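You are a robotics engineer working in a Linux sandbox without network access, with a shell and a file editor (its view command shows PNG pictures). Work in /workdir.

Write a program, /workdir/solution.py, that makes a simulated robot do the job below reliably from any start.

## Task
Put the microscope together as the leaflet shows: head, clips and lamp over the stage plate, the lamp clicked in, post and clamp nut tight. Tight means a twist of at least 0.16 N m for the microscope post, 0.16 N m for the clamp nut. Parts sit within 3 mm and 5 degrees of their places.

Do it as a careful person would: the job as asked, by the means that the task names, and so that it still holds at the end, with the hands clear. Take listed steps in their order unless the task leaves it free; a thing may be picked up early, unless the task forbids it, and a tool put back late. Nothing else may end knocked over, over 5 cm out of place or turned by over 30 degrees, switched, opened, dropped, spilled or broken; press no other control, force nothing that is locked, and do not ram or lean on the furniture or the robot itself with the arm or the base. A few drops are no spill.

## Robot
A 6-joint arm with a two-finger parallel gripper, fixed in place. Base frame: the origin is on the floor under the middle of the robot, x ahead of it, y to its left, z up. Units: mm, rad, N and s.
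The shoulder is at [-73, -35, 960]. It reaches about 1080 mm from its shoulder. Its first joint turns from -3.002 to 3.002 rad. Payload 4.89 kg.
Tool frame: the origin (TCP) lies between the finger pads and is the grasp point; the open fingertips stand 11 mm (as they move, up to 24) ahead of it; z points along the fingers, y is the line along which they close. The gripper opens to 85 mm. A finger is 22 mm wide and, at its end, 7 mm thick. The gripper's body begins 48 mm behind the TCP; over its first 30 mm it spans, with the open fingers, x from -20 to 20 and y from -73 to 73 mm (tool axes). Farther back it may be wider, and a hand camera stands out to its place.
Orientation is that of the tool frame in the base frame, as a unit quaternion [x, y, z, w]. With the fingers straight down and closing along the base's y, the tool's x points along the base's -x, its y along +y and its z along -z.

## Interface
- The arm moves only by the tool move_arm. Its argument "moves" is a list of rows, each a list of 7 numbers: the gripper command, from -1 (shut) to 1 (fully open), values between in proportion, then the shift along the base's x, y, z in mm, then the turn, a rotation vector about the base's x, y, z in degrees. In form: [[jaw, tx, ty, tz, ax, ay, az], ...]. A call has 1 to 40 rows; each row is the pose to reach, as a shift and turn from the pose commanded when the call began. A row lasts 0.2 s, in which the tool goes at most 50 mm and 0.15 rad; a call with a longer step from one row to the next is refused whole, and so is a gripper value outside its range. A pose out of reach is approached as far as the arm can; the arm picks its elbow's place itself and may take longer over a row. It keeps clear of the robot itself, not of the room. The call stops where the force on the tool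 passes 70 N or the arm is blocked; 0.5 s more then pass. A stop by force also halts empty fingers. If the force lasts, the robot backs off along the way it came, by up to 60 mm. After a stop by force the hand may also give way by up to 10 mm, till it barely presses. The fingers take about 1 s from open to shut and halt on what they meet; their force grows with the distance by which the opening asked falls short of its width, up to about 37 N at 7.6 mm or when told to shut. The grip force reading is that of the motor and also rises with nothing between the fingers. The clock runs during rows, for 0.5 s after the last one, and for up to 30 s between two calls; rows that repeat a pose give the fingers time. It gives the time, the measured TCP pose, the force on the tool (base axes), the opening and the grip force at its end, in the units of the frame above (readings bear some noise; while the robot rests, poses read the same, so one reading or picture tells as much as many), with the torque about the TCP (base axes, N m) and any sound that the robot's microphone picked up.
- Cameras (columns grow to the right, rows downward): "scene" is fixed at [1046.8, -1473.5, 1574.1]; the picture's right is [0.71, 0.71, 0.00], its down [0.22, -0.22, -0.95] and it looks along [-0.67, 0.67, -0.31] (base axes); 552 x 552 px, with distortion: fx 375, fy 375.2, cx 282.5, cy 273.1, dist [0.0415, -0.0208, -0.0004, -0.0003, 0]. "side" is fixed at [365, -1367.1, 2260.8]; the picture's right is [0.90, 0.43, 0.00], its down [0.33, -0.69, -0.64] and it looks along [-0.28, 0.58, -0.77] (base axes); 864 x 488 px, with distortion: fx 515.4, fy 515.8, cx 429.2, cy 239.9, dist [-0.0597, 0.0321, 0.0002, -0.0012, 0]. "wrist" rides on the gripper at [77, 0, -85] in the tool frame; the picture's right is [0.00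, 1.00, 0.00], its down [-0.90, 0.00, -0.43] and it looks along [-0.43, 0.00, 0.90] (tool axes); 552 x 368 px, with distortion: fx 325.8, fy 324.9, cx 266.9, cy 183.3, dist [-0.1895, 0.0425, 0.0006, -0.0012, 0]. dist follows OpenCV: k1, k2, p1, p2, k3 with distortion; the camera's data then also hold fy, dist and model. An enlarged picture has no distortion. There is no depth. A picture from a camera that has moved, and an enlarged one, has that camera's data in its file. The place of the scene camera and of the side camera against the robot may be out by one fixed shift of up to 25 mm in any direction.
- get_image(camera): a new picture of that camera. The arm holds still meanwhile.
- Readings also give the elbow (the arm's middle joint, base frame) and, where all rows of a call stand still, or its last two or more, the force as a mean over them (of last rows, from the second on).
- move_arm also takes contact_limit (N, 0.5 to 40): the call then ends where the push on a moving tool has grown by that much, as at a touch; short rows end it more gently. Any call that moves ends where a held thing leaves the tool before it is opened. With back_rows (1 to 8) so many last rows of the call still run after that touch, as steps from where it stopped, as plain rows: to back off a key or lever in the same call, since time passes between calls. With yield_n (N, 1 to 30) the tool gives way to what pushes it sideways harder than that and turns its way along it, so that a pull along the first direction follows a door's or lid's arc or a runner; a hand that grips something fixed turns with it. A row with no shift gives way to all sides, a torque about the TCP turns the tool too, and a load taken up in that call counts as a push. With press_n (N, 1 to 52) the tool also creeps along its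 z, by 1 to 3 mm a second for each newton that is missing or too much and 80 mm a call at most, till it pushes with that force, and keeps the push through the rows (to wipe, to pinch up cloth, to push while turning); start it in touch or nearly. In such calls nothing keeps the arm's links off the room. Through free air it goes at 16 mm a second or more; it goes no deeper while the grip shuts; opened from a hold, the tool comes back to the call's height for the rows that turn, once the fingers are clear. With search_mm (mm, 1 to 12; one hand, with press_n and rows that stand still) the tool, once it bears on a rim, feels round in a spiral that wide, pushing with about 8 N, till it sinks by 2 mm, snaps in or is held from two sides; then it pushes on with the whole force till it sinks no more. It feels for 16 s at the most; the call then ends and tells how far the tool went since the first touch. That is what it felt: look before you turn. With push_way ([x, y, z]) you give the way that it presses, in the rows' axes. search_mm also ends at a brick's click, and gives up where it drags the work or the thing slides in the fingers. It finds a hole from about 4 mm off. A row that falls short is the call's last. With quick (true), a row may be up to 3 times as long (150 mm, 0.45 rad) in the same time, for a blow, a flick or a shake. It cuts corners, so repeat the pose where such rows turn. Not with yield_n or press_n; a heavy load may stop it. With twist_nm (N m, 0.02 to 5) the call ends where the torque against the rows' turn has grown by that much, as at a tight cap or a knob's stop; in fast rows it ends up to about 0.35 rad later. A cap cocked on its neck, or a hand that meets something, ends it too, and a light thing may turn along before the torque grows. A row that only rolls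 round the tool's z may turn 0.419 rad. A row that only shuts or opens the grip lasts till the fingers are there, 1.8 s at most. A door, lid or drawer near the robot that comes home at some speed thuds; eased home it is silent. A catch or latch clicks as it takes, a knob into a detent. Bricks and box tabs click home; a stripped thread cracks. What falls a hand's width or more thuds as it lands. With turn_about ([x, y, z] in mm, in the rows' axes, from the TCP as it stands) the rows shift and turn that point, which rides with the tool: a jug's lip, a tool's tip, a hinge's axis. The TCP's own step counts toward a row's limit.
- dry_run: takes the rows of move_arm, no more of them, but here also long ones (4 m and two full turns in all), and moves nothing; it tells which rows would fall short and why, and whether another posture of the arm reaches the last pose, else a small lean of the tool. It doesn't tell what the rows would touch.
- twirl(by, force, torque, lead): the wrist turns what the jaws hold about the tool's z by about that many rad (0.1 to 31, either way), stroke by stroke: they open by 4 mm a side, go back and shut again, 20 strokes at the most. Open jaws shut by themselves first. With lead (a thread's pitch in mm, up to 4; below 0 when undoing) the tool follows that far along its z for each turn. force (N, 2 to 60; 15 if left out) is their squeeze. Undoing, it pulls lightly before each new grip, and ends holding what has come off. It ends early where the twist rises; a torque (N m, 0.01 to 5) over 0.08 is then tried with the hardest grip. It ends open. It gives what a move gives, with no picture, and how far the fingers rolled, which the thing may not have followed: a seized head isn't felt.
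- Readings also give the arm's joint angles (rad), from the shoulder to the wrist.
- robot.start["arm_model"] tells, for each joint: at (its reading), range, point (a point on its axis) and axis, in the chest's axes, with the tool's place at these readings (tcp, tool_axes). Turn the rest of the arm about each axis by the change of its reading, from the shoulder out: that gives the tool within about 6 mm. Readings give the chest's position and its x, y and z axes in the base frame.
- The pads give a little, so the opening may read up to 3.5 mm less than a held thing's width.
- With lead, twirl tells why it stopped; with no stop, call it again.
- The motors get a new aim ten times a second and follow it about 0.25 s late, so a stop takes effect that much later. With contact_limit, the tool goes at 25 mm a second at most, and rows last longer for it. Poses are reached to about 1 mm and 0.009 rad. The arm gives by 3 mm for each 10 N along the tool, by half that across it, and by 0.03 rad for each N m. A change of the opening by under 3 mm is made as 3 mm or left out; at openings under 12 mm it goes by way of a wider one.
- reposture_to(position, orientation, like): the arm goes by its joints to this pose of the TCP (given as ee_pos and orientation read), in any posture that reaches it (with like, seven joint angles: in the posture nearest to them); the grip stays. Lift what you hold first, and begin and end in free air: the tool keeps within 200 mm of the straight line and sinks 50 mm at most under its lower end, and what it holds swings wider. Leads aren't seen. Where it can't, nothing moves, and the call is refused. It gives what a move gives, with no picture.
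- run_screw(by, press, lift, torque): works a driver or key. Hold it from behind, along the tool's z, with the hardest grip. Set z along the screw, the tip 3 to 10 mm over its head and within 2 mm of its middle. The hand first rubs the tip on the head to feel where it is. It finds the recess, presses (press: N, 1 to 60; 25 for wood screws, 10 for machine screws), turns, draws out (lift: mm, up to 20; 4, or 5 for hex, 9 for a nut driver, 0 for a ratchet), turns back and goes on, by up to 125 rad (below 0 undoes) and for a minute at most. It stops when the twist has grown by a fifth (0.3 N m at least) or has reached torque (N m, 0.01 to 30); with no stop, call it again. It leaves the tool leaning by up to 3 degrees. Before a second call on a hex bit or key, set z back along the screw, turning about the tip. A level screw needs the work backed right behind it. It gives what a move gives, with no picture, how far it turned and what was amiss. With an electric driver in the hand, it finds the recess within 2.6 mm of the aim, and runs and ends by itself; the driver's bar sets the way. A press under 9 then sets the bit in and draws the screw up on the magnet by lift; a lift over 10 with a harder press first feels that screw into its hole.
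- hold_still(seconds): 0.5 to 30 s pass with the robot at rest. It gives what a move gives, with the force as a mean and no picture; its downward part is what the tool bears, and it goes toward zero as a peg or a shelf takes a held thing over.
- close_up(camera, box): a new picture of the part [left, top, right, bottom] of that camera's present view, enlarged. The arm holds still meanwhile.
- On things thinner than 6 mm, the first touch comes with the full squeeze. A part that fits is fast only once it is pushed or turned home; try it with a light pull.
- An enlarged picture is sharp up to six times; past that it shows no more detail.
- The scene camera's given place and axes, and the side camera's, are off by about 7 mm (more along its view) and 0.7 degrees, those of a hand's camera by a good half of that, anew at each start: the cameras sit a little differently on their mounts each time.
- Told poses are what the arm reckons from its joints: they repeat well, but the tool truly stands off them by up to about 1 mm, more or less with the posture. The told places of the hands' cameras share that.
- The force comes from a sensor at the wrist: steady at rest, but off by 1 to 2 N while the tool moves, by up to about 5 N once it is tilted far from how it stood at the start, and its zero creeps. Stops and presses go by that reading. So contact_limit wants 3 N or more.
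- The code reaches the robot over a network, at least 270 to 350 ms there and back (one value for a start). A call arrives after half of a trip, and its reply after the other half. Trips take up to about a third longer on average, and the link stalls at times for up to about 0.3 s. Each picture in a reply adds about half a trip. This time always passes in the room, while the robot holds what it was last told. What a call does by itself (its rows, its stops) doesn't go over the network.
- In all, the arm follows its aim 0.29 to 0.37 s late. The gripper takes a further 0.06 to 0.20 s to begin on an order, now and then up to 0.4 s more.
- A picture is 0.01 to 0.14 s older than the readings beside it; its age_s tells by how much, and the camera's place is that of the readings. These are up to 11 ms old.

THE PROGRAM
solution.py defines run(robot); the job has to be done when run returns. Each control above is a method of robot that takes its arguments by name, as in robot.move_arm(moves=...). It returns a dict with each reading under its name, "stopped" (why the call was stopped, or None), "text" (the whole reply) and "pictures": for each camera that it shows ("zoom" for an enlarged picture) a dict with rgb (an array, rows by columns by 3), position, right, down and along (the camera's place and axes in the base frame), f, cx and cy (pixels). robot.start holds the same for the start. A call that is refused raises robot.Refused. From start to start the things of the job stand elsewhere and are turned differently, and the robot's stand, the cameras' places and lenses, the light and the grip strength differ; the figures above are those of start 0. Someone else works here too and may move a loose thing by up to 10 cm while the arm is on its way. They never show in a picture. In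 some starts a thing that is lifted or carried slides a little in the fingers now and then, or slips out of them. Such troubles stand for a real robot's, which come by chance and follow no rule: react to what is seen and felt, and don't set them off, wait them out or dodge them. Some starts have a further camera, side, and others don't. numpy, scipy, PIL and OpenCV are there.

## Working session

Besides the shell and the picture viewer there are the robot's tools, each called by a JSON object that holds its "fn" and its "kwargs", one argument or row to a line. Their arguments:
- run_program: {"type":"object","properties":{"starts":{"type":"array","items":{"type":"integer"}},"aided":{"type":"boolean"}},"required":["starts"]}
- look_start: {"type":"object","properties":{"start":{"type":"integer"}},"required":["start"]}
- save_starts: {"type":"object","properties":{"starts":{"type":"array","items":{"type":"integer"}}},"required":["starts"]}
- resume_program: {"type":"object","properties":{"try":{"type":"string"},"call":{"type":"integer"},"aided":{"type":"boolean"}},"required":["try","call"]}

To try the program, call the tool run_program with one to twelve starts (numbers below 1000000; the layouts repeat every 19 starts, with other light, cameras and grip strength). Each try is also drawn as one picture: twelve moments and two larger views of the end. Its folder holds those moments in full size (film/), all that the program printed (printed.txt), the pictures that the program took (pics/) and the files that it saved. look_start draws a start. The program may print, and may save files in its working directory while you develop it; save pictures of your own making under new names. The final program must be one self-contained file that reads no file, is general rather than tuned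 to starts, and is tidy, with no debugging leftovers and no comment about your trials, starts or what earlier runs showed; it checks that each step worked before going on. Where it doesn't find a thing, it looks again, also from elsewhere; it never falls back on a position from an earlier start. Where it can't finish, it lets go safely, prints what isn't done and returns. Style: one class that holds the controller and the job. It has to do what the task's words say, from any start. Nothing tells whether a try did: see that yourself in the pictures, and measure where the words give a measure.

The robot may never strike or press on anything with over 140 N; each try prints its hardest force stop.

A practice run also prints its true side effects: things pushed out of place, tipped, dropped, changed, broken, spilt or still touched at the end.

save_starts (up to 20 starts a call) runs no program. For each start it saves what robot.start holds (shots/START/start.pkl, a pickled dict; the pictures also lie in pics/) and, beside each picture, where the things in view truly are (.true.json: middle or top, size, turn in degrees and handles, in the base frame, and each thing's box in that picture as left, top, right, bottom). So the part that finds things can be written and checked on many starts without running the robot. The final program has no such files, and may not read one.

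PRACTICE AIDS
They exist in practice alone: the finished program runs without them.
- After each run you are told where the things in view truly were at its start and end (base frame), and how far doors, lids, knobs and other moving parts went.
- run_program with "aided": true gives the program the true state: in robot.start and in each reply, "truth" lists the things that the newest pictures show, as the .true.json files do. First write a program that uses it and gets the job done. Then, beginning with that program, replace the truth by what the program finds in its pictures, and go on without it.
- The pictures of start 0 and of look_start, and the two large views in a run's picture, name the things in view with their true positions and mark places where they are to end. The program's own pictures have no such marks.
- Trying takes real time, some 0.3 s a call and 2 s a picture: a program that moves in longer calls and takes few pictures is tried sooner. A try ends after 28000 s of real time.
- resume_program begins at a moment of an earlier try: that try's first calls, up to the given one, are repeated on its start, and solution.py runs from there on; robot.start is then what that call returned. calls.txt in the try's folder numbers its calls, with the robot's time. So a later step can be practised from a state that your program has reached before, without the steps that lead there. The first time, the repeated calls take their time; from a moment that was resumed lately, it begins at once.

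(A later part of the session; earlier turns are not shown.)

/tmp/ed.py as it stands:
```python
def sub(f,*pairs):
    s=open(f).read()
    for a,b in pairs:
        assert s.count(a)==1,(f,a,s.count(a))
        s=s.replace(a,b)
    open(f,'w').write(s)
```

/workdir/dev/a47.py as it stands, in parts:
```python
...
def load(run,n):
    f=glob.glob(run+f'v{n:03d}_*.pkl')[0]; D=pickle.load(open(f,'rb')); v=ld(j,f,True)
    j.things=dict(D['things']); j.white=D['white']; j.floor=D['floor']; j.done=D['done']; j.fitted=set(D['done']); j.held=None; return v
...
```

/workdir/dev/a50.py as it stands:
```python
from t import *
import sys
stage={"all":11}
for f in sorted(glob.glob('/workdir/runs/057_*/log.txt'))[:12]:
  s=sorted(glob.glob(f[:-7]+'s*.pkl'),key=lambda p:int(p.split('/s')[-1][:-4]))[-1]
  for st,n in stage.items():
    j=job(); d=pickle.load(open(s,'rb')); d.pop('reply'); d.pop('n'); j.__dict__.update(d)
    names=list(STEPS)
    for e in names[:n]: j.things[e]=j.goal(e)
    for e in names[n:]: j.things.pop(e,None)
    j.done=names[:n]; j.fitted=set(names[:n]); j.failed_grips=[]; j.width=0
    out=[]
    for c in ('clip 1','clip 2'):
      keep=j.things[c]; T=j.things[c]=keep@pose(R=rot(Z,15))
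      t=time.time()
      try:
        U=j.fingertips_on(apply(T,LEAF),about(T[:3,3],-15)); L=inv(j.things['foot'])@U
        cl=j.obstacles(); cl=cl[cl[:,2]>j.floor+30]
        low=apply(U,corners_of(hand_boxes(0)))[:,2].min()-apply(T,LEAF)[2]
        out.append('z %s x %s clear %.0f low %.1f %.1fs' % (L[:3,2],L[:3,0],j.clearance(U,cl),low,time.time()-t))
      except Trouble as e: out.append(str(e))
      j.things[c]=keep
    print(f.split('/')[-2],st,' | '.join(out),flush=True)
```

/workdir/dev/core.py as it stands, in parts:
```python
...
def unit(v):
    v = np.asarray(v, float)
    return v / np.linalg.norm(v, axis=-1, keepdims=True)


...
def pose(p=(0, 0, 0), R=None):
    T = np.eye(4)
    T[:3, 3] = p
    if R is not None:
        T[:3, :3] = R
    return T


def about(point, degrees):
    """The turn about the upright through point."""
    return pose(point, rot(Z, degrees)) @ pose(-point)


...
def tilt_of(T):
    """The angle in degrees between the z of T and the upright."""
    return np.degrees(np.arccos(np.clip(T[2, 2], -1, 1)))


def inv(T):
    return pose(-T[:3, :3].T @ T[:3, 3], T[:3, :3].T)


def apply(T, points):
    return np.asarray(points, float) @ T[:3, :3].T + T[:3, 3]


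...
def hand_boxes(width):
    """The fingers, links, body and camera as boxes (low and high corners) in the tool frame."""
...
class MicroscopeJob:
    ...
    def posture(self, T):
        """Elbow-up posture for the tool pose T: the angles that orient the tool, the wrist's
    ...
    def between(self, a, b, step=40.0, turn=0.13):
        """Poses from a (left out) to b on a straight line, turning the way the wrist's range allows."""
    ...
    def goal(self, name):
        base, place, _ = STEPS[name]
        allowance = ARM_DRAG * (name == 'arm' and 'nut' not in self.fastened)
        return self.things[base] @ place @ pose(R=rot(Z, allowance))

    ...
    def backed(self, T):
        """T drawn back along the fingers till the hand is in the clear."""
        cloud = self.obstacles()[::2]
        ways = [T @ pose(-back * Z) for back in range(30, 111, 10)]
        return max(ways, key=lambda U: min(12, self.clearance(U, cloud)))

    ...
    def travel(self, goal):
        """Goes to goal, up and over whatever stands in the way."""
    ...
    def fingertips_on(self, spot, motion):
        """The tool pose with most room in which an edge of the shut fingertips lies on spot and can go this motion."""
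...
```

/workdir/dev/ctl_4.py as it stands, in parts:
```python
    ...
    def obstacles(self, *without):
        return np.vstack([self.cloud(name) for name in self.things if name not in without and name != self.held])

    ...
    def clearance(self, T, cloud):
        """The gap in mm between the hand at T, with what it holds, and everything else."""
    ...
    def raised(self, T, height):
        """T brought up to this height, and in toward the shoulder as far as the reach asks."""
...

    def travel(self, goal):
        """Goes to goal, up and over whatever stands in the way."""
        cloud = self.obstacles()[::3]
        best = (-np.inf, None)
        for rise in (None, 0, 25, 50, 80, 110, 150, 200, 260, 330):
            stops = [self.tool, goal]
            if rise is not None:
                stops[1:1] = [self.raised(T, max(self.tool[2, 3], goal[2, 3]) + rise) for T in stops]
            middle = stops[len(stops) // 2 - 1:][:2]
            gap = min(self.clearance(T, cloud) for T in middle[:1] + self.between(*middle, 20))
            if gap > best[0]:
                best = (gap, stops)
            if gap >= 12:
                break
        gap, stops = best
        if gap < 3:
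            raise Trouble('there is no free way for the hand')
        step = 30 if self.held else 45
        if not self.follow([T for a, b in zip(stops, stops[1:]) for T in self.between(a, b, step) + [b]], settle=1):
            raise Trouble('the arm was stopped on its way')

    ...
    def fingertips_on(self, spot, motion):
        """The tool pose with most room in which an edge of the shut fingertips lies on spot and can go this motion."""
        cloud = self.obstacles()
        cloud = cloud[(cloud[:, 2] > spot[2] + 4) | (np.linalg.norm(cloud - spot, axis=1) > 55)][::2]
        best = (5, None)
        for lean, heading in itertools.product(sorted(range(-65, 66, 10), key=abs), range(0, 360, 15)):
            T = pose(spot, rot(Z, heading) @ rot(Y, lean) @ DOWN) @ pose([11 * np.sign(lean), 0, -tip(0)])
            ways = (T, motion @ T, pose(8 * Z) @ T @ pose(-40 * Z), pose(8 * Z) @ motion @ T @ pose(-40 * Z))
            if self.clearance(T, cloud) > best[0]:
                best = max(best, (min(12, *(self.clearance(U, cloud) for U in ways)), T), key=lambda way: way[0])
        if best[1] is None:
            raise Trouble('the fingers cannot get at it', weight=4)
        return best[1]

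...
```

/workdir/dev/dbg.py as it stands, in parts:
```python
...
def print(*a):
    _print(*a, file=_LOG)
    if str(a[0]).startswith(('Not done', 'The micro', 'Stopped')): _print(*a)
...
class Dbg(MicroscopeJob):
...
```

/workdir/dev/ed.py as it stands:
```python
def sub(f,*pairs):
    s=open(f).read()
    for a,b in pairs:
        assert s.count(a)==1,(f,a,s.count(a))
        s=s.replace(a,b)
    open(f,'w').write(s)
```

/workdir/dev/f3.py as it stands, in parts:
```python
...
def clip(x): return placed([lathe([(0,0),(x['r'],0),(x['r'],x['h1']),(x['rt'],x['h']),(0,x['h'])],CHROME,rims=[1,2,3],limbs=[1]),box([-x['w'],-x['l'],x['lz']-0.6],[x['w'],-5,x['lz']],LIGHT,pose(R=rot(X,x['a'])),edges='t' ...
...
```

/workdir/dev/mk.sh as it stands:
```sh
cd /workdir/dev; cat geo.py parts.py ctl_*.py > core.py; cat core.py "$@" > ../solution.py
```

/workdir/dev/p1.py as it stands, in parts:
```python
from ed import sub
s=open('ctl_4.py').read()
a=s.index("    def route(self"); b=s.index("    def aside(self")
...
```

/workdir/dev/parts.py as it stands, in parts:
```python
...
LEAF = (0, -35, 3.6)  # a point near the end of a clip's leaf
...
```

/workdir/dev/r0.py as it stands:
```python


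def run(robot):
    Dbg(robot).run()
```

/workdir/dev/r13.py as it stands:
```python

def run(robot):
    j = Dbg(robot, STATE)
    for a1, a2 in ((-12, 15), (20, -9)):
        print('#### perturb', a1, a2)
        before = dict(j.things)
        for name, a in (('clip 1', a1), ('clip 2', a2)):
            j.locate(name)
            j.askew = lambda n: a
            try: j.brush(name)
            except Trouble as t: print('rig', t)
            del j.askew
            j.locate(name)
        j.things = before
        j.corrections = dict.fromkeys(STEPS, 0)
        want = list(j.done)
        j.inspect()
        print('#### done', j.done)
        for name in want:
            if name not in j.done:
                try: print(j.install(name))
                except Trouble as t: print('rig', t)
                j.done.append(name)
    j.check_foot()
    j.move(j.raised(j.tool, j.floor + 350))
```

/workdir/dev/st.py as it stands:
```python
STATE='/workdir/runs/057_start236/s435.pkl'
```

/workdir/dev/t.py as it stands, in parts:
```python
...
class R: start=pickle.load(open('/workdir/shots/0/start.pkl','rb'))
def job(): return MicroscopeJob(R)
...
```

View /workdir/runs/059_start236/film.png

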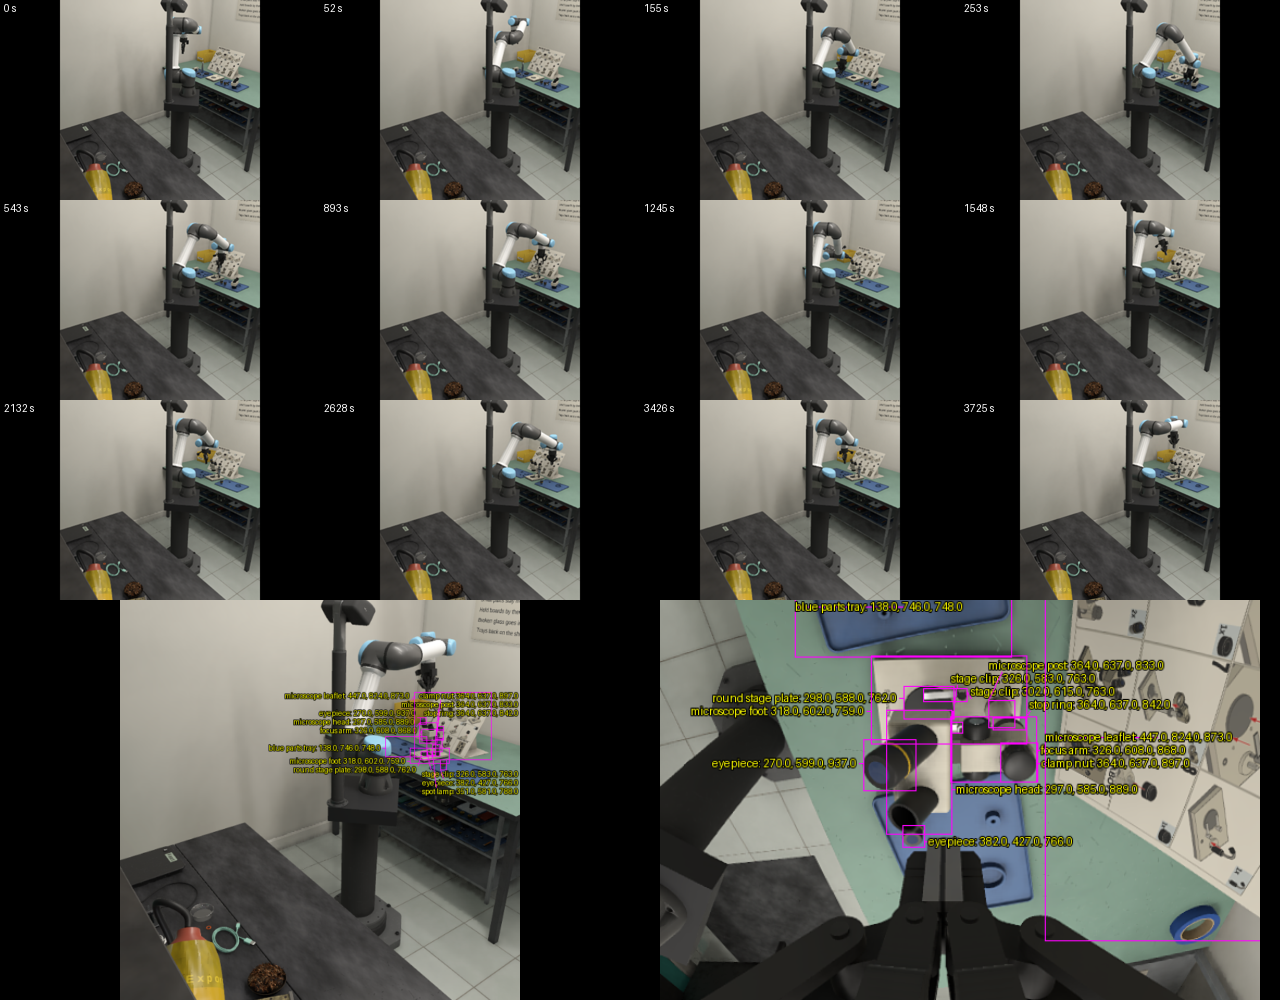

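```bash
cd /workdir/runs/059_start236; python3 -c "
import cv2
im=cv2.imread('film/06_1245s.png'); print(im.shape)
h,w=im.shape[:2]
c=im[int(h*.08):int(h*.5),int(w*.45):]
cv2.imwrite('/workdir/pics/m1.png',cv2.resize(c,None,fx=3.5,fy=3.5,interpolation=cv2.INTER_CUBIC))"; cd /workdir/dev; cat > a51.py <<'EOF'
from t import *
j=job(); d=pickle.load(open('/workdir/runs/057_start236/s435.pkl','rb')); d.pop('reply'); d.pop('n'); j.__dict__.update(d); j.width=0
for c,a in (('clip 1',-14),('clip 2',17),('clip 1',22),('clip 2',-11)):
    T=j.things[c]; U=j.fingertips_on(apply(T,LEAF),about(T[:3,3],a)); B=j.backed(pose(8*Z)@U)
    F=inv(j.things['foot'])
    print(c,(F@U)[:3,2],(F@U)[:3,0],'tcp',(F@B)[:3,3],'joints',apply(F,j.posture(B)[1]).round().tolist(),'angles',np.degrees(j.posture(B)[0]).round())
EOF
python3 a51.py
```

```text
(400, 640, 3)
clip 1 [ 0.64  0.64 -0.42] [0.3  0.3  0.91] tcp [-52.5  -51.55  44.84] joints [[-208.0, -206.0, 147.0], [-155.0, -283.0, 112.0], [-45.0, -207.0, 112.0]] angles [  80.  -20.  153. -113.]Traceback (most recent call last):
  File "/workdir/dev/a51.py", line 4, in <module>
    T=j.things[c]; U=j.fingertips_on(apply(T,LEAF),about(T[:3,3],a)); B=j.backed(pose(8*Z)@U)
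                     ~~~~~~~~~~~~~~~^^^^^^^^^^^^^^^^^^^^^^^^^^^^^^^^
  File "/workdir/dev/core.py", line 1240, in fingertips_on
    raise Trouble('the fingers cannot get at it', weight=4)
core.Trouble: the fingers cannot get at it
```

View /workdir/pics/m1.png

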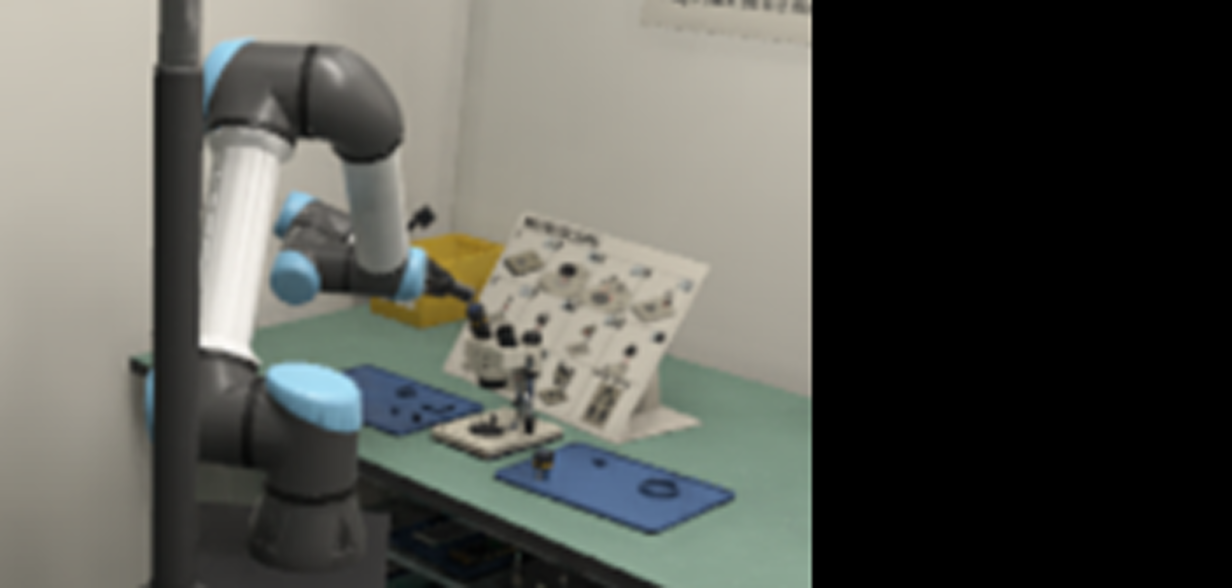

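```bash
cd /workdir/dev; cat > a52.py <<'EOF'
from t import *
j=job()
print(j.shoulder,j.side_offset,j.upper_arm,j.forearm,j.hand_length,j.wrist_length); print(np.array(R.start['arm_model']['point']).round())
def gap(T,w=0):
    ang,J,sp=j.posture(T); pan=ang[0]; side=np.array([-np.sin(pan),np.cos(pan),0]); out=np.array([np.cos(pan),np.sin(pan),0])
    r=J[2]-j.shoulder; d=np.linalg.norm(r); a=(j.upper_arm**2-j.forearm**2+d*d)/(2*d); h=np.sqrt(max(0,j.upper_arm**2-a*a))
    n=unit(np.cross(r,side)); n*=np.sign(n[2]); E=j.shoulder+unit(r)*a+n*h
    pts=np.vstack([np.linspace(J[2],E,40),np.linspace(J[2],J[1],10)])
    p=apply(inv(T),pts); B=hand_boxes(w)[:-1]
    g=np.linalg.norm(np.clip(p,B[:,:1],B[:,1:])-p,axis=2)
    return g.min(),np.unravel_index(g.argmin(),g.shape),np.degrees(ang).round()
def load(f):
    d=pickle.load(open(f,'rb')); return pose(d['p'],d['R']),d
class Stop(Exception): pass
for n,c,a,row in ((439,'clip 1',-14,40),(449,'clip 2',17,23),(471,'clip 1',22,0),(486,'clip 2',-11,21)):
    d=pickle.load(open('/workdir/runs/057_start236/s435.pkl','rb')); d.pop('reply'); d.pop('n'); j.__dict__.update(d); j.width=0
    j.tool,D=load(glob.glob(f'/workdir/runs/059_start236/v{n}*')[0]); j.things=D['things']
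    T=j.things[c]
    try: U=j.fingertips_on(apply(T,LEAF),about(T[:3,3],a))
    except Trouble as e: print(c,e); continue
    ways=[]
    j.follow=lambda way,**k: ways.append(way) or True
    j.travel(j.backed(pose(8*Z)@U))
    print(c,len(ways[0]),'end',gap(ways[0][-1]))
    for k in range(max(0,row-6),min(row+1,len(ways[0]))): print('   ',k+1,gap(ways[0][k]),apply(inv(j.things['foot']),ways[0][k][:3,3]).round())
res=[]
for f in glob.glob('/workdir/runs/05[67]_*/v*.pkl')[::2]:
    T,d=load(f); g=gap(T,d['w']); res.append((g[0],f[14:],g[1],g[2]))
res.sort(key=lambda r:r[0]); print(len(res)); [print(r) for r in res[:8]]
print(sorted(r[3][2] for r in res)[:5],sorted(r[3][2] for r in res)[-5:])
EOF
timeout 500 python3 a52.py
```

```text
[ 60.1   0.1 960. ] 133.98797203261233 424.9878108035168 392.0495618338068 242.04865000000012 100.02588586785576
[[  60.    0.    0.]
 [ -73.  -35.    0.]
 [ -73.  -35.    0.]
 [  23.  114.  408.]
 [ -76.  488.  346.]
 [-199.  456.  346.]
 [-225.  552.  246.]]
clip 1 42 end (np.float64(57.66516364204488), (np.int64(3), np.int64(0)), array([  80.,  -20.,  153., -113.]))
    35 (np.float64(57.66516364204485), (np.int64(3), np.int64(0)), array([  80.,  -20.,  153., -113.])) [-53. -52. 262.]
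    36 (np.float64(57.66516364204492), (np.int64(3), np.int64(0)), array([  80.,  -20.,  153., -113.])) [-53. -52. 262.]
    37 (np.float64(57.66516364204485), (np.int64(3), np.int64(0)), array([  80.,  -20.,  153., -113.])) [-53. -52. 219.]
    38 (np.float64(57.6651636420449), (np.int64(3), np.int64(0)), array([  80.,  -20.,  153., -113.])) [-53. -52. 175.]
    39 (np.float64(57.6651636420449), (np.int64(3), np.int64(0)), array([  80.,  -20.,  153., -113.])) [-53. -52. 132.]
    40 (np.float64(57.66516364204488), (np.int64(3), np.int64(0)), array([  80.,  -20.,  153., -113.])) [-53. -52.  88.]
    41 (np.float64(57.66516364204488), (np.int64(3), np.int64(0)), array([  80.,  -20.,  153., -113.])) [-52. -52.  45.]
clip 2 the fingers cannot get at it
clip 1 24 end (np.float64(61.870991216238735), (np.int64(9), np.int64(6)), array([ 70.,  60., 121., -16.]))
    1 (np.float64(78.21826495368909), (np.int64(8), np.int64(45)), array([ 71.,  24., 120., 123.])) [-80.   3. 113.]
clip 2 the fingers cannot get at it
1929
(np.float64(25.598885273689728), '057_start238/v122_lamp.pkl', (np.int64(9), np.int64(0)), array([ 61.,  32., 144., -52.]))
(np.float64(44.66319538787957), '056_start235/v114_lamp.pkl', (np.int64(9), np.int64(0)), array([ 51.,  29., 132., -51.]))
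(np.float64(75.35596514183648), '056_start233/v142_lamp.pkl', (np.int64(9), np.int64(42)), array([ 53.,  46., 119., -25.]))
(np.float64(77.38661674445102), '056_start233/v139_lamp.pkl', (np.int64(9), np.int64(42)), array([ 55.,  47., 118., -24.]))
(np.float64(79.43051363460712), '056_start224/v099_clip2.pkl', (np.int64(9), np.int64(42)), array([ 85.,  45., 117., -24.]))
(np.float64(80.28392517646516), '057_start240/v131_lamp.pkl', (np.int64(8), np.int64(45)), array([ 86.,  15., 117., 120.]))
(np.float64(80.70964474208463), '056_start225/v113_clip2.pkl', (np.int64(8), np.int64(45)), array([ 44.,  22., 120., 129.]))
(np.float64(82.71201898817996), '056_start232/v362_head.pkl', (np.int64(8), np.int64(45)), array([ 71.,  24., 119., 132.]))
[np.float64(50.0), np.float64(52.0), np.float64(52.0), np.float64(53.0), np.float64(53.0)] [np.float64(126.0), np.float64(127.0), np.float64(132.0), np.float64(132.0), np.float64(144.0)]
```

```bash
cd /workdir/runs; grep -c "leant" 0*/log.txt | grep -v ":0"; grep -h "leant" 0[2-5]*/log.txt | cut -c1-150 | head -20; echo; cat 0[345]*/log.txt | grep "^   \[" | sed 's/^[^]]*\][^]]*\] *//' | sed 's/[-0-9.]\+/N/g' | cut -c1-110 | sort | uniq -c | sort -rn | head -30; sed -n '/^\[113\]/,/^\[135\]/p' 057_start238/log.txt | cut -c1-160; cd ../dev; cat >> a52.py <<'EOF'
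EOF
cat > a53.py <<'EOF'
exec(open('a52.py').read().split('class Stop')[0])
d=pickle.load(open('/workdir/runs/057_start236/s435.pkl','rb')); d.pop('reply'); d.pop('n'); j.__dict__.update(d); j.width=0
j.tool,D=load(glob.glob(f'/workdir/runs/059_start236/v471*')[0]); j.things=D['things']
T=j.things['clip 1']; M=about(T[:3,3],22); U=j.fingertips_on(apply(T,LEAF),M); F=inv(j.things['foot'])
for V in (U,M@U): print((F@V)[:3,2],apply(F,j.posture(V)[1]).round().tolist(),gap(V))
EOF
python3 a53.py | tail -2
```

```text
059_start236/log.txt:2
   [476] w=0.0 F=[-1.9 -0.3  2.9] the forearm leant on something, up to 7 N | stops so far: 2, the hardest at 82 N
   [477] w=0.0 F=[-1.1  0.  -1.5] the forearm leant on something, up to 6 N | stops so far: 2, the hardest at 82 N

    396 stops so far: N, the hardest at N N
    278 fingers rolled: N | strokes: N
    142 fingers rolled: N | strokes: N | stopped: the twist at the wrist rose to the torque asked for
     75 the tool went since the first touch: [N, N, N] | stopped in row N: it sank and bears again, or is held from tw
     73 heard: snap
     66 the tool went since the first touch: [N, N, N]
     35 heard: thud
     27 stopped in row N: the torque grew by the amount asked; the commanded pose is now the measured one
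     23 out of reach, approached as far as the arm can: row N (row N: the arm would meet the robot's body; short by N 
     11 stopped in row N: the held thing left the tool; the commanded pose is now the measured one
      6 out of reach, approached as far as the arm can: row N (row N: joint N at its end (N is at the shoulder); short
      4 stops so far: N, the hardest at N N | stopped in row N: the force on the tool passed its limit at N N (the rea
      3 heard: thud | stopped in row N: the held thing left the tool; the commanded pose is now the measured one
      2 the forearm leant on something, up to N N | stops so far: N, the hardest at N N
      2 heard: thud, thud
      1 heard: thud, thud, thud, thud
      1 heard: thud, thud, thud
      1 heard: thud, thud | stopped in row N: the held thing left the tool; the commanded pose is now the measured one
      1 heard: pop
[113] measure lamp 0.63 [0.7 0.6 0.7] [ 1.1  2.  -2.1] at [512.7 542.2 752.3] tilt 91
[113] plan lamp holder cost 6.5 lean (32 60) w 18 held 6.5 play 3.5 6
[116] before lamp 0.80 [-0.2 -0.1  0.3] [-0.3  0.3 -0.1] at [512.3 542.4 752.2] tilt 90
[117] down lamp 0.00 [-0.   0.6  0.2] [-0.2  0.3 -0.1] F=[-0.6 -0.3  1.5]
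[119] shut lamp 0.64 [-0.1 -0.2  0.4] [-0.2 -0.2 -0.6] w=18.0
[122] grasp lamp 0.83 [-0.1  0.1  0.1] [-0.7  0.7  0.3] w=18.0
[123] touch lamp 0.79 [-0.  -0.   0.8] [-0.1  0.2  0.1] F=[-0.1  1.4  1.4]
[130] measure lamp 0.89 [-0.3 -0.1 -0.7] [ 0.2  0.1 -0.9] at [481.8 573.3 781.6] tilt 0
[130] plan lamp goal cost 1.6 lean (0 0) w 18 held 22.5 play 6 6
[133] before lamp 0.89 [-0.  -0.1 -0.1] [ 0.  0. -0.] at [481.9 573.4 781.4] tilt 0
[134] down lamp 0.00 [-0.1  0.1 -0.4] [-0.2 -0.4 -0.2] F=[-0.2 -0.1  0.9]
[136] shut lamp 0.84 [-3.6  0.   4.1] [-0.1  2.1  0.3] w=18.0
[139] grasp lamp 0.84 [-3.5 -0.   3.9] [-0.   1.9  0.5] w=18.0
[140] base foot 0.94 [0.1 0.1 0. ] [0.  0.  0.2] at [322.  661.4 758.2] tilt 0
[141] touch lamp 6.11 [0.2 0.2 6.1] [-0.2  0.   0.3] F=[0.2 0.5 1.2]
[142] felt lamp 6.11 [0.1 0.3 6.1] [-0.2  0.   0.3] F=[-0.9 -1.1  6.8]
   [143] w=18.0 F=[-0.1 -0.5  2.2] the tool went since the first touch: [-3.0, 0.0, -8.2] | stopped in row 8: it sank and bears again, or is held from two sides
[143] felt lamp -2.12 [-0.3 -2.5 -2.1] [0.3 0.3 0.3] F=[-0.1 -0.5  2.2]
[150] foot foot 0.94 [0.1 0.3 0. ] [0. 0. 0.] at [322.2 661.5 758.2] tilt 0
[154] measure lamp 0.84 GOAL [-0.2  0.1  1.7] [2.4 0.3 0.6]
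[154] plan lamp goal cost 1.4 lean (5 8) w 18 held 21.0 play 6 6
[157] before lamp 0.77 [ 0.2  0.4 -0.3] [0.3 0.1 0.3] at [357.1 645.2 787.5] tilt 3
[158] down lamp 0.00 [-0.  -0.2  0.1] [0.  0.1 0.1] F=[-0.3 -0.4 -0.1]
[160] shut lamp 0.72 [ 0.2  0.1 -0.3] [0.2 0.1 0.6] w=18.0
[161] turned lamp 0.00 [0.  0.3 1.7] [2.6 0.3 0. ] F=[-0.2 -0.2  0.4]
   [162] w=18.0 F=[-4.6 -6.3 26. ] heard: snap
[162] pressed lamp 0.12 [-0.2  0.6  0.1] [2.6 0.5 0.1] F=[-4.6 -6.3 26. ]
[169] measure lamp 0.84 GOAL [0.  0.1 0.4] [0.1 0.2 0.1]
[177] foot foot 0.98 [ 0. -0. -0.] [-0.  0.  0.] at [321.9 661.3 758.2] tilt 0
[177] inspect plate 0.76 GOAL [ 0.4  0.4 -0.2] [ -0.1  -0.2 101.1]
[177] inspect clip 1 0.85 GOAL [ 0.  -0.2  0.8] [-0.6 -2.2 -0. ]
[177] inspect clip 2 0.87 GOAL [ 0.2 -0.6  0.8] [-0.9  1.   0.1]
[177] inspect lamp 0.82 GOAL [-0.1 -0.1  0.7] [-0.2  0.2  0.1]
== [177] t=403 post
[183] measure post 0.86 [ 0.1 -0.5 -0.2] [-0.1  0.1  0.1] at [180.4 852.1 809.8] tilt 0
[183] plan post goal cost 0.9 lean (0 0) w 20 held 31.5 play 6 6
[186] before post 0.83 [0.4 0.2 0.3] [-0.  -0.  71.8] at [180.8 852.4 810.1] tilt 0
[187] down post 0.00 [ 0.5  0.2 -0.2] [-0.1  0.1 -0. ] F=[ 0.4 -0.5  0.6]
[189] shut post 0.84 [-0.7 -0.1  1. ] [0.  0.6 0. ] w=20.0
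[192] grasp post 0.82 [ 0.3 -0.1 -0.6] [ 0.  -0.3  0. ] w=20.0
[193] base foot 0.99 [0.3 0.2 0. ] [ 0. -0.  0.] at [322.2 661.3 758.2] tilt 0
[194] touch post 5.10 [-0.2 -0.4  5.1] [-0.2  0.1 -0.1] F=[0.  0.1 1.2]
   [195] w=31.2 F=[-0.4  0.1  0.5] fingers rolled: 18.326 | strokes: 7
[195] twirl thread 0
   [196] w=31.2 F=[-0.2  0.2  0.3] fingers rolled: 6.301 | strokes: 5 | stopped: the twist at the wrist rose to the torque asked for
[196] twirl thread 0
[199] twist None 0.14
[200] twist None 0.16
[201] twist None 0.2
[202] twist None 0.22
[203] twist None 0.2
[204] twist None 0.17
[205] twist None 0.16
[206] twist None 0.17
[207] twist None 0.23
[208] twist None 0.25
[209] twist None 0.28
[210] twist None 0.28
[211] twist None 0.31
[212] twist None 0.3
[213] twist None 0.25
[214] twist None 0.24
[215] twist None 0.23
[216] twist None 0.19
[217] twist None 0.16
[218] twist None 0.17
[219] twist None 0.21
[220] twist None 0.25
[221] twist None 0.29
[222] twist None 0.2
[223] twist None 0.22
[224] twist None 0.19
[231] measure post 0.84 GOAL [0.2 0.  0.3] [ 0. -0. -0.]
== [231] t=610 ring
[237] measure ring 0.90 [-0.2  0.2  0.8] [0. 0. 0.] at [131.  802.7 750.3] tilt 0
[237] plan ring goal cost 3.2 lean (0 0) w 36 held 10.0 play 6 6
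[240] before ring 0.92 [ 0.1 -0.1 -0. ] [  0.    0.  -72.5] at [131.  802.8 750.3] tilt 0
[241] down ring 0.00 [0.5 0.3 0.1] [0.2 0.1 0.2] F=[-0.1  0.3  0.4]
[243] shut ring 0.74 [ 0.1 -0.1  0.2] [-0.  -1.3  0. ] w=36.0
[246] grasp ring 0.77 [-0.1 -0.  -0.2] [-0.  -0.3 -0. ] w=35.2
[247] base foot 0.95 [ 0.4 -0.2 -0. ] [ 0.  -0.  -0.1] at [322.  660.9 758.2] tilt 0
[248] touch ring 0.72 [ 0.4 -0.1  0.7] [-0. -0.  0.] F=[-0.4  0.3  1. ]
[255] measure ring 0.94 GOAL [-0.1  0.   0.8] [ -0.5   0.5 101.3]
[263] foot foot 0.94 [-0.   0.4 -0. ] [ 0.  0. -0.] at [322.1 661.6 758.2] tilt 0
[263] inspect plate 0.68 GOAL [ 0.6  0.7 -0.7] [  0.4  -0.  101.1]
[263] inspect clip 1 0.81 GOAL [-0.3  0.1  0.3] [ 0.6 -1.   1.1]
[263] inspect clip 2 0.84 GOAL [ 0.1 -0.2  0.7] [0.3 0.2 0.4]
[263] inspect lamp 0.83 GOAL [-0.3  0.2  0.3] [-0.6  0.   0.3]
[263] inspect post 0.79 GOAL [-0.2  0.4  0. ] [-0.   0.1  0. ]
[263] inspect ring 0.82 GOAL [-0.1  0.5 -0. ] [  0.3  -0.4 101.3]
== [263] t=676 arm
[269] measure arm 0.75 [ 0.3 -0.1  0.2] [-0.   0.1  0.1] at [ 84.8 876.7 763.3] tilt 0
[269] plan arm goal cost 1.9 lean (0 0) w 67 held 11.5 play 6 6
[272] before arm 0.76 [0.  0.1 0.3] [-0.   0.   0.1] at [ 85.  876.7 763.6] tilt 0
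[273] down arm 0.00 [0.  0.2 0.4] [ 0.1 -0.   0.1] F=[0.1 0.4 0.5]
[275] shut arm 0.79 [ 0.1 -0.2 -0.2] [-0.3 -0.1 -0.2] w=66.8
[278] grasp arm 0.83 [ 0.1 -0.  -0. ] [-0.1  0.2  0.1] w=66.8
[279] base foot 0.94 [0.3 0.4 0. ] [0. 0. 0.] at [322.4 661.4 758.2] tilt 0
[280] touch arm -0.01 [-0.1  0.4 -0. ] [ 0.  -0.   0.1] F=[0.5 0.4 1. ]
[287] measure arm 0.74 GOAL [0.  0.2 0.1] [ 1.   0.4 -0.2]
== [287] t=733 nut
[291] measure nut 0.87 [ 0.4 -0.2 -0.3] [-0.   0.2 -0.3] at [ 90.9 762.6 752.6] tilt 0
[291] plan nut goal cost 1.5 lean (0 0) w 30 held 12.5 play 6 6
[294] before nut 0.86 [-0.1  0.2  0.5] [-0.1  0.1 35.7] at [ 90.7 762.8 753.1] tilt 0
[295] down nut 0.00 [-0.4 -0.1 -0.4] [-0.1  0.   0.2] F=[-0.2  0.7  0. ]
[297] shut nut 0.83 [-0.3 -0.   0. ] [ 0.3  0.2 -0. ] w=29.6
[300] grasp nut 0.72 [-0.   0.1 -0.1] [-0.4 -0.4  0. ] w=29.6
[301] base foot 0.96 [-0.  -0.2  0. ] [ 0.  -0.  -0.1] at [321.7 661.2 758.2] tilt 0
[302] touch nut 7.51 [ 0.2 -0.3  7.5] [-0.2  0.1 -0.1] F=[0.2 0.6 1. ]
   [303] w=44.4 F=[ 0.2  0.3 -0.9] fingers rolled: 18.326 | strokes: 7
[303] twirl thread 0
   [304] w=44.4 F=[ 0.2 -0.1 -0.6] fingers rolled: 15.708 | strokes: 6
[304] twirl thread 0
   [305] w=44.4 F=[-0.1  0.6 -0.6] fingers rolled: 4.259 | strokes: 3
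[305] twirl thread 0
   [308] w=29.6 F=[-0.2  0.7 -0.3] stopped in row 34: the torque grew by the amount asked; the commanded pose is now the measured one
[309] twirl eased True
[312] twist None 0.05
[313] twist None 0.06999999999999999
[314] twist None 0.09
[315] twist None 0.15000000000000002
[316] twist None 0.16
[317] twist None 0.2
[318] twist None 0.22
[319] twist None 0.26
[326] measure nut 0.81 GOAL [ 0.4 -0.1  0.3] [-0.6 -1.4 -0. ]
[334] foot foot 0.96 [ 0.3  0.2 -0. ] [ 0.   0.  -0.1] at [322.3 661.3 758.2] tilt 0
[334] inspect plate 0.72 GOAL [ 1.3  0.4 -0.9] [  2.4   0.7 101. ]
[334] inspect clip 1 0.82 GOAL [ 0.3 -0.1  0.7] [-0.4 -1.1 -0. ]
[334] inspect clip 2 0.93 GOAL [-0.1 -0.3  0.9] [-0.1  4.   0.5]
[334] inspect lamp 0.80 GOAL [-0.1  0.1  0.2] [-0.5  0.6 -1. ]
[334] inspect post 0.77 GOAL [0.  0.4 0.3] [ 0.3  0.6 -0. ]
[334] inspect ring 0.84 GOAL [0.7 0.  0.4] [ -1.6  -1.1 101.3]
[334] inspect nut 0.91 GOAL [ 0.4  0.1 -0.1] [-0.6 -0.5 -0.1]
== [334] t=988 arm
[338] measure arm 0.70 GOAL [0.7 0.3 0.2] [ 0.   0.1 -1.4]
[338] plan arm goal cost 1.8 lean (0 0) w 67 held 11.5 play 6 6
[341] before arm 0.83 [-0.2 -0.  -0.3] [-0.5  0.2  0.1] at [329.5 669.6 867.8] tilt 1
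[342] down arm 0.00 [-0.1  0.5 -0.4] [-0.  -0.1  0.1] F=[0.4 0.2 0.3]
[344] shut arm 0.83 [ 0.1 -0.2  0.2] [-0.2 -0.  -0.2] w=66.8
[345] turned arm 0.00 [0.6 0.1 0. ] [-0.1  0.3 -0.3] F=[ 0.4 -0.1  2.7]
[352] measure arm 0.73 GOAL [0.8 0.1 0.2] [ 0.1  0.3 -0.4]
== [352] t=1030 head
[358] measure head 0.79 [-0.1  0.   0.5] [ 0.2 -0.1  0. ] at [540.6 462.7 796. ] tilt 0
[362] measure arm 0.71 GOAL [0.8 0.3 0.2] [-0.   0.1 -0.3]
[362] plan head goal cost 1.6 lean (0 0) w 50 held 15.0 play 6 6
[365] before head 0.80 [-0.  -0.1  0.4] [-0.1  0.2  0.2] at [540.7 462.6 796.4] tilt 0
[366] down head 0.00 [-0.1  0.  -0.1] [0.2 0.  0.1] F=[ 0.2  0.9 -0.2]
[368] shut head 0.64 [ 0.2 -0.1 -0.4] [-0.  -0.2  0.1] w=50.0
[371] grasp head 0.65 [ 0.   0.1 -0.2] [-0.  -0.  -0.1] w=50.0
[372] base arm 0.75 [ 0.  -0.1 -0. ] [-0.   0.   0.2] at [330.2 668.6 867.7] tilt 0
[373] touch head -0.10 [ 0.3  0.  -0.1] [-0.2 -0.2 -0.2] F=[ 0.4  0.8 -4.2]
[380] measure head 0.77 GOAL [ 0.3  0.8 -0.5] [ 0.4 -0.1 -0.2]
[388] foot foot 0.96 [0.6 0.  0. ] [ 0.  -0.  -0.1] at [322.3 660.9 758.2] tilt 0
[388] inspect plate 0.67 GOAL [1.  0.6 0.1] [ -0.3   1.2 101.2]
[388] inspect clip 1 0.84 GOAL [ 0.4 -0.3  0.6] [-0.5 -4.   0.5]
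[388] inspect clip 2 0.86 GOAL [ 0.1 -0.8  0.6] [-1.   3.1  0.8]
[388] inspect lamp 0.78 GOAL [-0.   0.4  0.6] [-0.3  1.2 -3. ]
[388] inspect post 0.85 GOAL [0.8 0.2 0.3] [0.4 0.3 0. ]
[388] inspect ring 0.98 GOAL [ 0.7 -0.4  0.7] [ -1.3   0.2 101.2]
[388] inspect nut 0.92 GOAL [ 0.7 -0.3 -0.2] [-1.  -0.6 -0.1]
[388] inspect head 0.81 GOAL [ 0.9  0.6 -0.3] [ 0.4 -0.3 -0.4]
== [388] t=1109 arm
[392] measure arm 0.72 GOAL [0.2 0.6 0.2] [ 0.   0.7 -0.4]
== [392] t=1121 eyepiece 1
[398] measure eyepiece 1 0.91 [ 0.  -0.5  1.8] [-0.1 -0.   0.1] at [397.4 457.1 767.3] tilt 0
[402] measure head 0.76 GOAL [ 1.3  0.5 -0.3] [ 0.4 -0.7 -0.1]
[402] plan eyepiece 1 goal cost 1.4 lean (7 18) w 29 held 20.0 play 6 6
[405] before eyepiece 1 0.84 [ 0.5  0.1 -0.4] [ -0.2  -0.  174.8] at [397.5 456.7 767. ] tilt 0
[406] down eyepiece 1 0.00 [-0.1  0.   0.5] [ 0.1 -0.1  0.2] F=[ 0.4  0.9 -0.7]
[408] shut eyepiece 1 0.83 [ 0.5 -0.   0.4] [-0.1  0.1 -0.1] w=28.8
[411] grasp eyepiece 1 0.87 [ 0. -0. -0.] [ 0.1 -0.   0.1] w=28.8
[412] base head 0.74 [ 0.2  0.6 -0. ] [ 0.  -0.  -0.2] at [305.2 643.3 888.1] tilt 0
[413] touch eyepiece 1 0.78 [ 0.3 -0.2  0.8] [-0.2 -0.2 -0.1] F=[ 0.3 -0.2  0.1]
[420] measure eyepiece 1 0.85 GOAL [0.4 0.3 0.3] [-0.2 -0.1 90. ]
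== [420] t=1184 eyepiece 2
[424] measure eyepiece 2 0.91 [0.6 0.1 1.5] [-0.  -0.1  0.1] at [378.5 498.9 767.1] tilt 0
[428] measure head 0.71 GOAL [ 1.1  0.3 -0.6] [ 0.2 -0.8 -0.3]
[428] plan eyepiece 2 goal cost 1.3 lean (7 18) w 29 held 20.0 play 6 6
[431] before eyepiece 2 0.77 [-0.5  0.1  0.4] [  0.    0.  -40.8] at [378.4 498.4 767.5] tilt 0
[432] down eyepiece 2 0.00 [ 0.  -0.2 -0.1] [ 0.1 -0.2  0. ] F=[ 0.3  0.9 -0.7]
[434] shut eyepiece 2 0.87 [ 0.4 -0.1  0.5] [0.  0.1 0. ] w=28.8
[437] grasp eyepiece 2 0.86 [ 0.   0.  -0.1] [ 0. -0.  0.] w=28.8
[438] base head 0.66 [-0.2  0.5  0. ] [0.  0.  0.3] at [304.6 643.7 887.9] tilt 0
[439] touch eyepiece 2 0.96 [ 0.4 -0.7  1. ] [-0.2  0.3  0.1] F=[-0.2 -0.4  0.2]
[446] measure eyepiece 2 0.87 GOAL [0.3 0.4 0.6] [ 0.4 -0.3 90.3]
[454] foot foot 0.94 [-0.2  0.  -0. ] [-0. -0.  0.] at [321.8 661.5 758.2] tilt 0
[454] inspect plate 0.72 GOAL [ 0.3 -0.6 -0. ] [  2.1   0.7 101. ]
[454] inspect clip 1 0.85 GOAL [-0.6 -0.7  0.3] [0.4 2.  1.9]
[454] inspect clip 2 0.84 GOAL [ 0.3 -0.9  0.4] [-0.7 -0.8 -0. ]
[454] inspect lamp 0.81 GOAL [-0.4 -0.6  0.1] [-1.6  1.2  0.4]
[454] inspect post 0.72 GOAL [-0.9 -2.8  0.4] [-2.9  0.5  0. ]
[454] inspect ring 0.93 GOAL [0.1 0.1 0.4] [ -1.2   0.2 101.3]
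[454] inspect nut 0.81 GOAL [ 0.1 -0.3 -0.5] [-1.2 -0.6 -0.1]
[454] inspect head 0.70 GOAL [ 1.3  0.9 -0.8] [ 0.5 -0.8 -0.3]
[454] inspect arm 0.71 GOAL [ 0.4  0.2 -0.4] [ 0.2  0.7 -0.4]
[454] inspect eyepiece 1 0.82 GOAL [-0.2 -0.3 -0.2] [ 0.5  0.5 90.6]
[454] inspect eyepiece 2 0.73 GOAL [ 0.5  0.2 -0.2] [ 0.3 -0.8 90. ]
The microscope is assembled.
[ 0.78 -0.46 -0.42] [[-225.0, 99.0, 128.0], [-205.0, 53.0, 215.0], [-83.0, 107.0, 215.0]] (np.float64(66.99470436323611), (np.int64(9), np.int64(5)), array([ 69.,  60., 122., -17.]))
[ 0.9  -0.13 -0.42] [[-242.0, 16.0, 128.0], [-213.0, -39.0, 206.0], [-94.0, 22.0, 206.0]] (np.float64(35.23715392530577), (np.int64(9), np.int64(0)), array([ 73.,  51., 137., -30.]))
```

```bash
cd /workdir/dev; cat > /tmp/e7.py <<'EOF'
from ed import sub
sub('ctl_4.py',
("""    def travel(self, goal):
        \"\"\"Goes to goal, up and over whatever stands in the way.\"\"\"
        cloud = self.obstacles()[::3]
        best = (-np.inf, None)
        for rise in (None, 0, 25, 50, 80, 110, 150, 200, 260, 330):
            stops = [self.tool, goal]
            if rise is not None:
                stops[1:1] = [self.raised(T, max(self.tool[2, 3], goal[2, 3]) + rise) for T in stops]
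            middle = stops[len(stops) // 2 - 1:][:2]
            gap = min(self.clearance(T, cloud) for T in middle[:1] + self.between(*middle, 20))
""",
"""    def way_out(self, T, cloud):
        \"\"\"T and, if something overhangs it, a pose farther back along the fingers; None if the way up stays shut.\"\"\"
        enough = min(4, self.clearance(T, cloud))
        for back in range(0, 121, 15):
            U = T @ pose(-back * Z)
            if all(self.clearance(self.raised(U, z), cloud) >= enough for z in np.arange(U[2, 3], self.floor + 260, 20)):
                return [T] + [U] * (back > 0)
        return None

    def travel(self, goal):
        \"\"\"Goes to goal, up and over whatever stands in the way.\"\"\"
        cloud = self.obstacles()[::3]
        leave, arrive = self.way_out(self.tool, cloud) or [self.tool], self.way_out(goal, cloud)
        best = (-np.inf, None)
        for rise in (None, 0, 25, 50, 80, 110, 150, 200, 260, 330) if arrive else ():
            stops = middle = [self.tool, goal]
            if rise is not None:
                middle = [self.raised(T, max(leave[-1][2, 3], arrive[-1][2, 3]) + rise) for T in (leave[-1], arrive[-1])]
                stops = leave + middle + arrive[::-1]
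            gap = min(self.clearance(T, cloud) for T in middle[:1] + self.between(*middle, 20))
"""),
("""        best = (5, None)
        for lean, heading in itertools.product(sorted(range(-65, 66, 10), key=abs), range(0, 360, 15)):
""",
"""        best = (7, None)
        for lean, heading in itertools.product(sorted(range(-45, 46, 10), key=abs), range(0, 360, 15)):
"""))
EOF
PYTHONPATH=. python3 /tmp/e7.py; sh mk.sh dbg.py r0.py; grep -c "would meet" /workdir/runs/0[345]*/log.txt | grep -v ":0" | cut -c15-; cat > a54.py <<'EOF'
from t import *
import collections
j=job(); n=0; t=time.time(); C=collections.Counter()
for f in sorted(glob.glob('/workdir/runs/05[67]_*/v*.pkl')+glob.glob('/workdir/runs/04[23]_*/v*.pkl')[::2]):
    d=pickle.load(open(f,'rb'))
    if 'foot' not in d['things']: continue
    j.tool=pose(d['p'],d['R']); j.width=d['w']; j.things=d['things']; j.held=d['held']; j.grasp=d['grasp']; j.floor=d['floor']
    cloud=j.obstacles()[::3]; w=j.way_out(j.tool,cloud); n+=1
    if w is None or len(w)>1:
        k=(f.split('/')[-2][:3],f.split('_')[-1][:-4],str(j.held),w is None); C[k]+=1
        if C[k]<=1: print(f[14:],j.held,'None' if w is None else round(np.linalg.norm((w[1]-w[0])[:3,3])),'c %.1f'%j.clearance(j.tool,cloud),'lean %.0f'%(180-tilt_of(j.tool)),apply(inv(j.things['foot']),j.tool[:3,3]).round(),flush=True)
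print(n,time.time()-t,C)
EOF
timeout 570 python3 a54.py
```

```text
035_start77/log.txt:14
041_start112/log.txt:1
044_start202/log.txt:1
044_start208/log.txt:1
044_start210/log.txt:3
047_start202/log.txt:1
056_start227/log.txt:1
056_start228/log.txt:1
6351 46.280094623565674 Counter()
```

```bash
cd /workdir/dev; grep -h -B1 -A2 "would meet" /workdir/runs/056_start22[78]/log.txt /workdir/runs/044_start210/log.txt | cut -c1-250; cat > a55.py <<'EOF'
from t import *
j=job(); d=pickle.load(open('/workdir/runs/057_start236/s435.pkl','rb')); d.pop('reply'); d.pop('n'); j.__dict__.update(d); j.width=0
F=j.things['foot']; z=unit([.64,.64,-.42]); x=unit([.3,.3,.91]); x=unit(x-z*(x@z))
B=F@pose([-52.5,-51.5,44.8],np.c_[x,np.cross(z,x),z]); cl=j.obstacles()[::3]
w=j.way_out(B,cl); print(j.clearance(B,cl), w and [(inv(F)@U)[:3,3] for U in w])
EOF
python3 a55.py; sed -i 's/stage={.*/stage={"lamp":4,"ring":6,"arm":7}/; s/\[:12\]/[:4]/' a50.py; python3 a50.py
```

```text
   [1] w=85.2 F=[-0.3  0.4  0.6] out of reach, approached as far as the arm can: row 16 (row 16: the arm would meet the robot's body; short by 6.0 mm and 0.14 rad)
[32] survey head 0.69  at [449.8 364.8 796.2] tilt 0
[32] survey arm 0.53  at [ 36.9 831.8 764.7] tilt 0
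--
   [1] w=85.3 F=[ 0.3  0.  -0.4] out of reach, approached as far as the arm can: row 16 (row 16: the arm would meet the robot's body; short by 4.0 mm and 0.087 rad)
[32] survey head 0.71  at [438.4 438.5 795.7] tilt 0
[32] survey arm 0.54  at [ 46.1 917.2 763.3] tilt 0
--
   [1] w=85.2 F=[-0.6 -0.2 -0.8] out of reach, approached as far as the arm can: row 9 (row 9: the arm would meet the robot's body; short by 8.0 mm and 0.157 rad)
   [2] w=85.2 F=[-0.4 -0.5  0.2] out of reach, approached as far as the arm can: row 1 (row 1: the arm would meet the robot's body; short by 19.0 mm and 0.052 rad)
   [3] w=85.2 F=[-0.6 -0.4  0.3] out of reach, approached as far as the arm can: row 1 (row 1: the arm would meet the robot's body; short by 38.0 mm and 0.017 rad)
[35] survey head 0.69  at [480.4 458.2 794.8] tilt 0
[35] survey arm 0.52  at [ 26.1 891.8 762.7] tilt 0
24.293790061002667 [array([-52.5, -51.5,  44.8]), array([-71.74, -70.74,  57.43])]
057_start225 lamp z [-0.09  0.   -1.  ] x [ 1.   -0.   -0.09] clear 15 low 0.0 0.6s | z [-0.15  0.55 -0.82] x [ 0.21 -0.79 -0.57] clear 12 low 0.0 0.4s
057_start225 ring z [-0.06 -0.06 -1.  ] x [ 0.71  0.7  -0.09] clear 13 low 0.0 0.7s | z [ 0.29  0.5  -0.82] x [-0.41 -0.71 -0.57] clear 12 low 0.0 0.6s
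057_start225 arm z [ 0.68  0.18 -0.71] x [0.68 0.18 0.71] clear 11 low 0.0 0.7s | z [-0.61  0.35 -0.71] x [-0.61  0.35  0.71] clear 12 low 0.0 0.7s
057_start229 lamp z [-0.09 -0.   -1.  ] x [ 1.    0.01 -0.09] clear 15 low 0.0 0.6s | z [ 0.28  0.5  -0.82] x [-0.4  -0.71 -0.57] clear 12 low 0.0 0.4s
057_start229 ring z [-0.06 -0.06 -1.  ] x [ 0.7   0.71 -0.09] clear 13 low 0.0 0.6s | z [ 0.28  0.5  -0.82] x [-0.4  -0.71 -0.57] clear 12 low 0.0 0.5s
057_start229 arm z [ 0.71  0.01 -0.71] x [0.71 0.01 0.71] clear 13 low 0.0 0.7s | z [-0.62  0.35 -0.71] x [-0.62  0.35  0.71] clear 12 low 0.0 0.7s
057_start236 lamp z [-0.09  0.   -1.  ] x [ 1.   -0.   -0.09] clear 15 low 0.0 0.6s | z [ 0.29  0.5  -0.82] x [-0.41 -0.71 -0.57] clear 12 low 0.0 0.4s
057_start236 ring z [-0.06 -0.06 -1.  ] x [ 0.71  0.7  -0.09] clear 13 low 0.0 0.6s | z [ 0.29  0.5  -0.82] x [-0.41 -0.71 -0.57] clear 12 low 0.0 0.5s
057_start236 arm z [ 0.68  0.18 -0.71] x [0.68 0.18 0.71] clear 11 low 0.0 0.7s | z [-0.61  0.36 -0.71] x [-0.61  0.36  0.71] clear 12 low 0.0 0.7s
057_start237 lamp z [-0.09 -0.   -1.  ] x [ 1.    0.   -0.09] clear 15 low 0.0 0.6s | z [ 0.29  0.5  -0.82] x [-0.41 -0.71 -0.57] clear 12 low 0.0 0.4s
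057_start237 ring z [-0.06 -0.06 -1.  ] x [ 0.7   0.71 -0.09] clear 13 low 0.0 0.6s | z [ 0.29  0.5  -0.82] x [-0.41 -0.71 -0.57] clear 12 low 0.0 0.6s
057_start237 arm z [ 0.68  0.18 -0.71] x [0.68 0.18 0.71] clear 11 low 0.0 0.8s | z [-0.61  0.35 -0.71] x [-0.61  0.35  0.71] clear 12 low 0.0 0.8s
```

```bash
cd /workdir/dev; cat > guard.py <<'EOF'

_take = Dbg.take
def _guard(s, reply):
    _take(s, reply)
    if 'leant' in reply['text'] or 'stops so far' in reply['text']: raise SystemError('contact')
Dbg.take = _guard
EOF
sed -i 's/for a1, a2 in .*/for a1, a2 in ((-12, 15),):/' r13.py; echo "STATE='/workdir/runs/057_start236/s367.pkl'" > st.py; sh mk.sh dbg.py guard.py st.py r13.py
```

```text
(no output)
```

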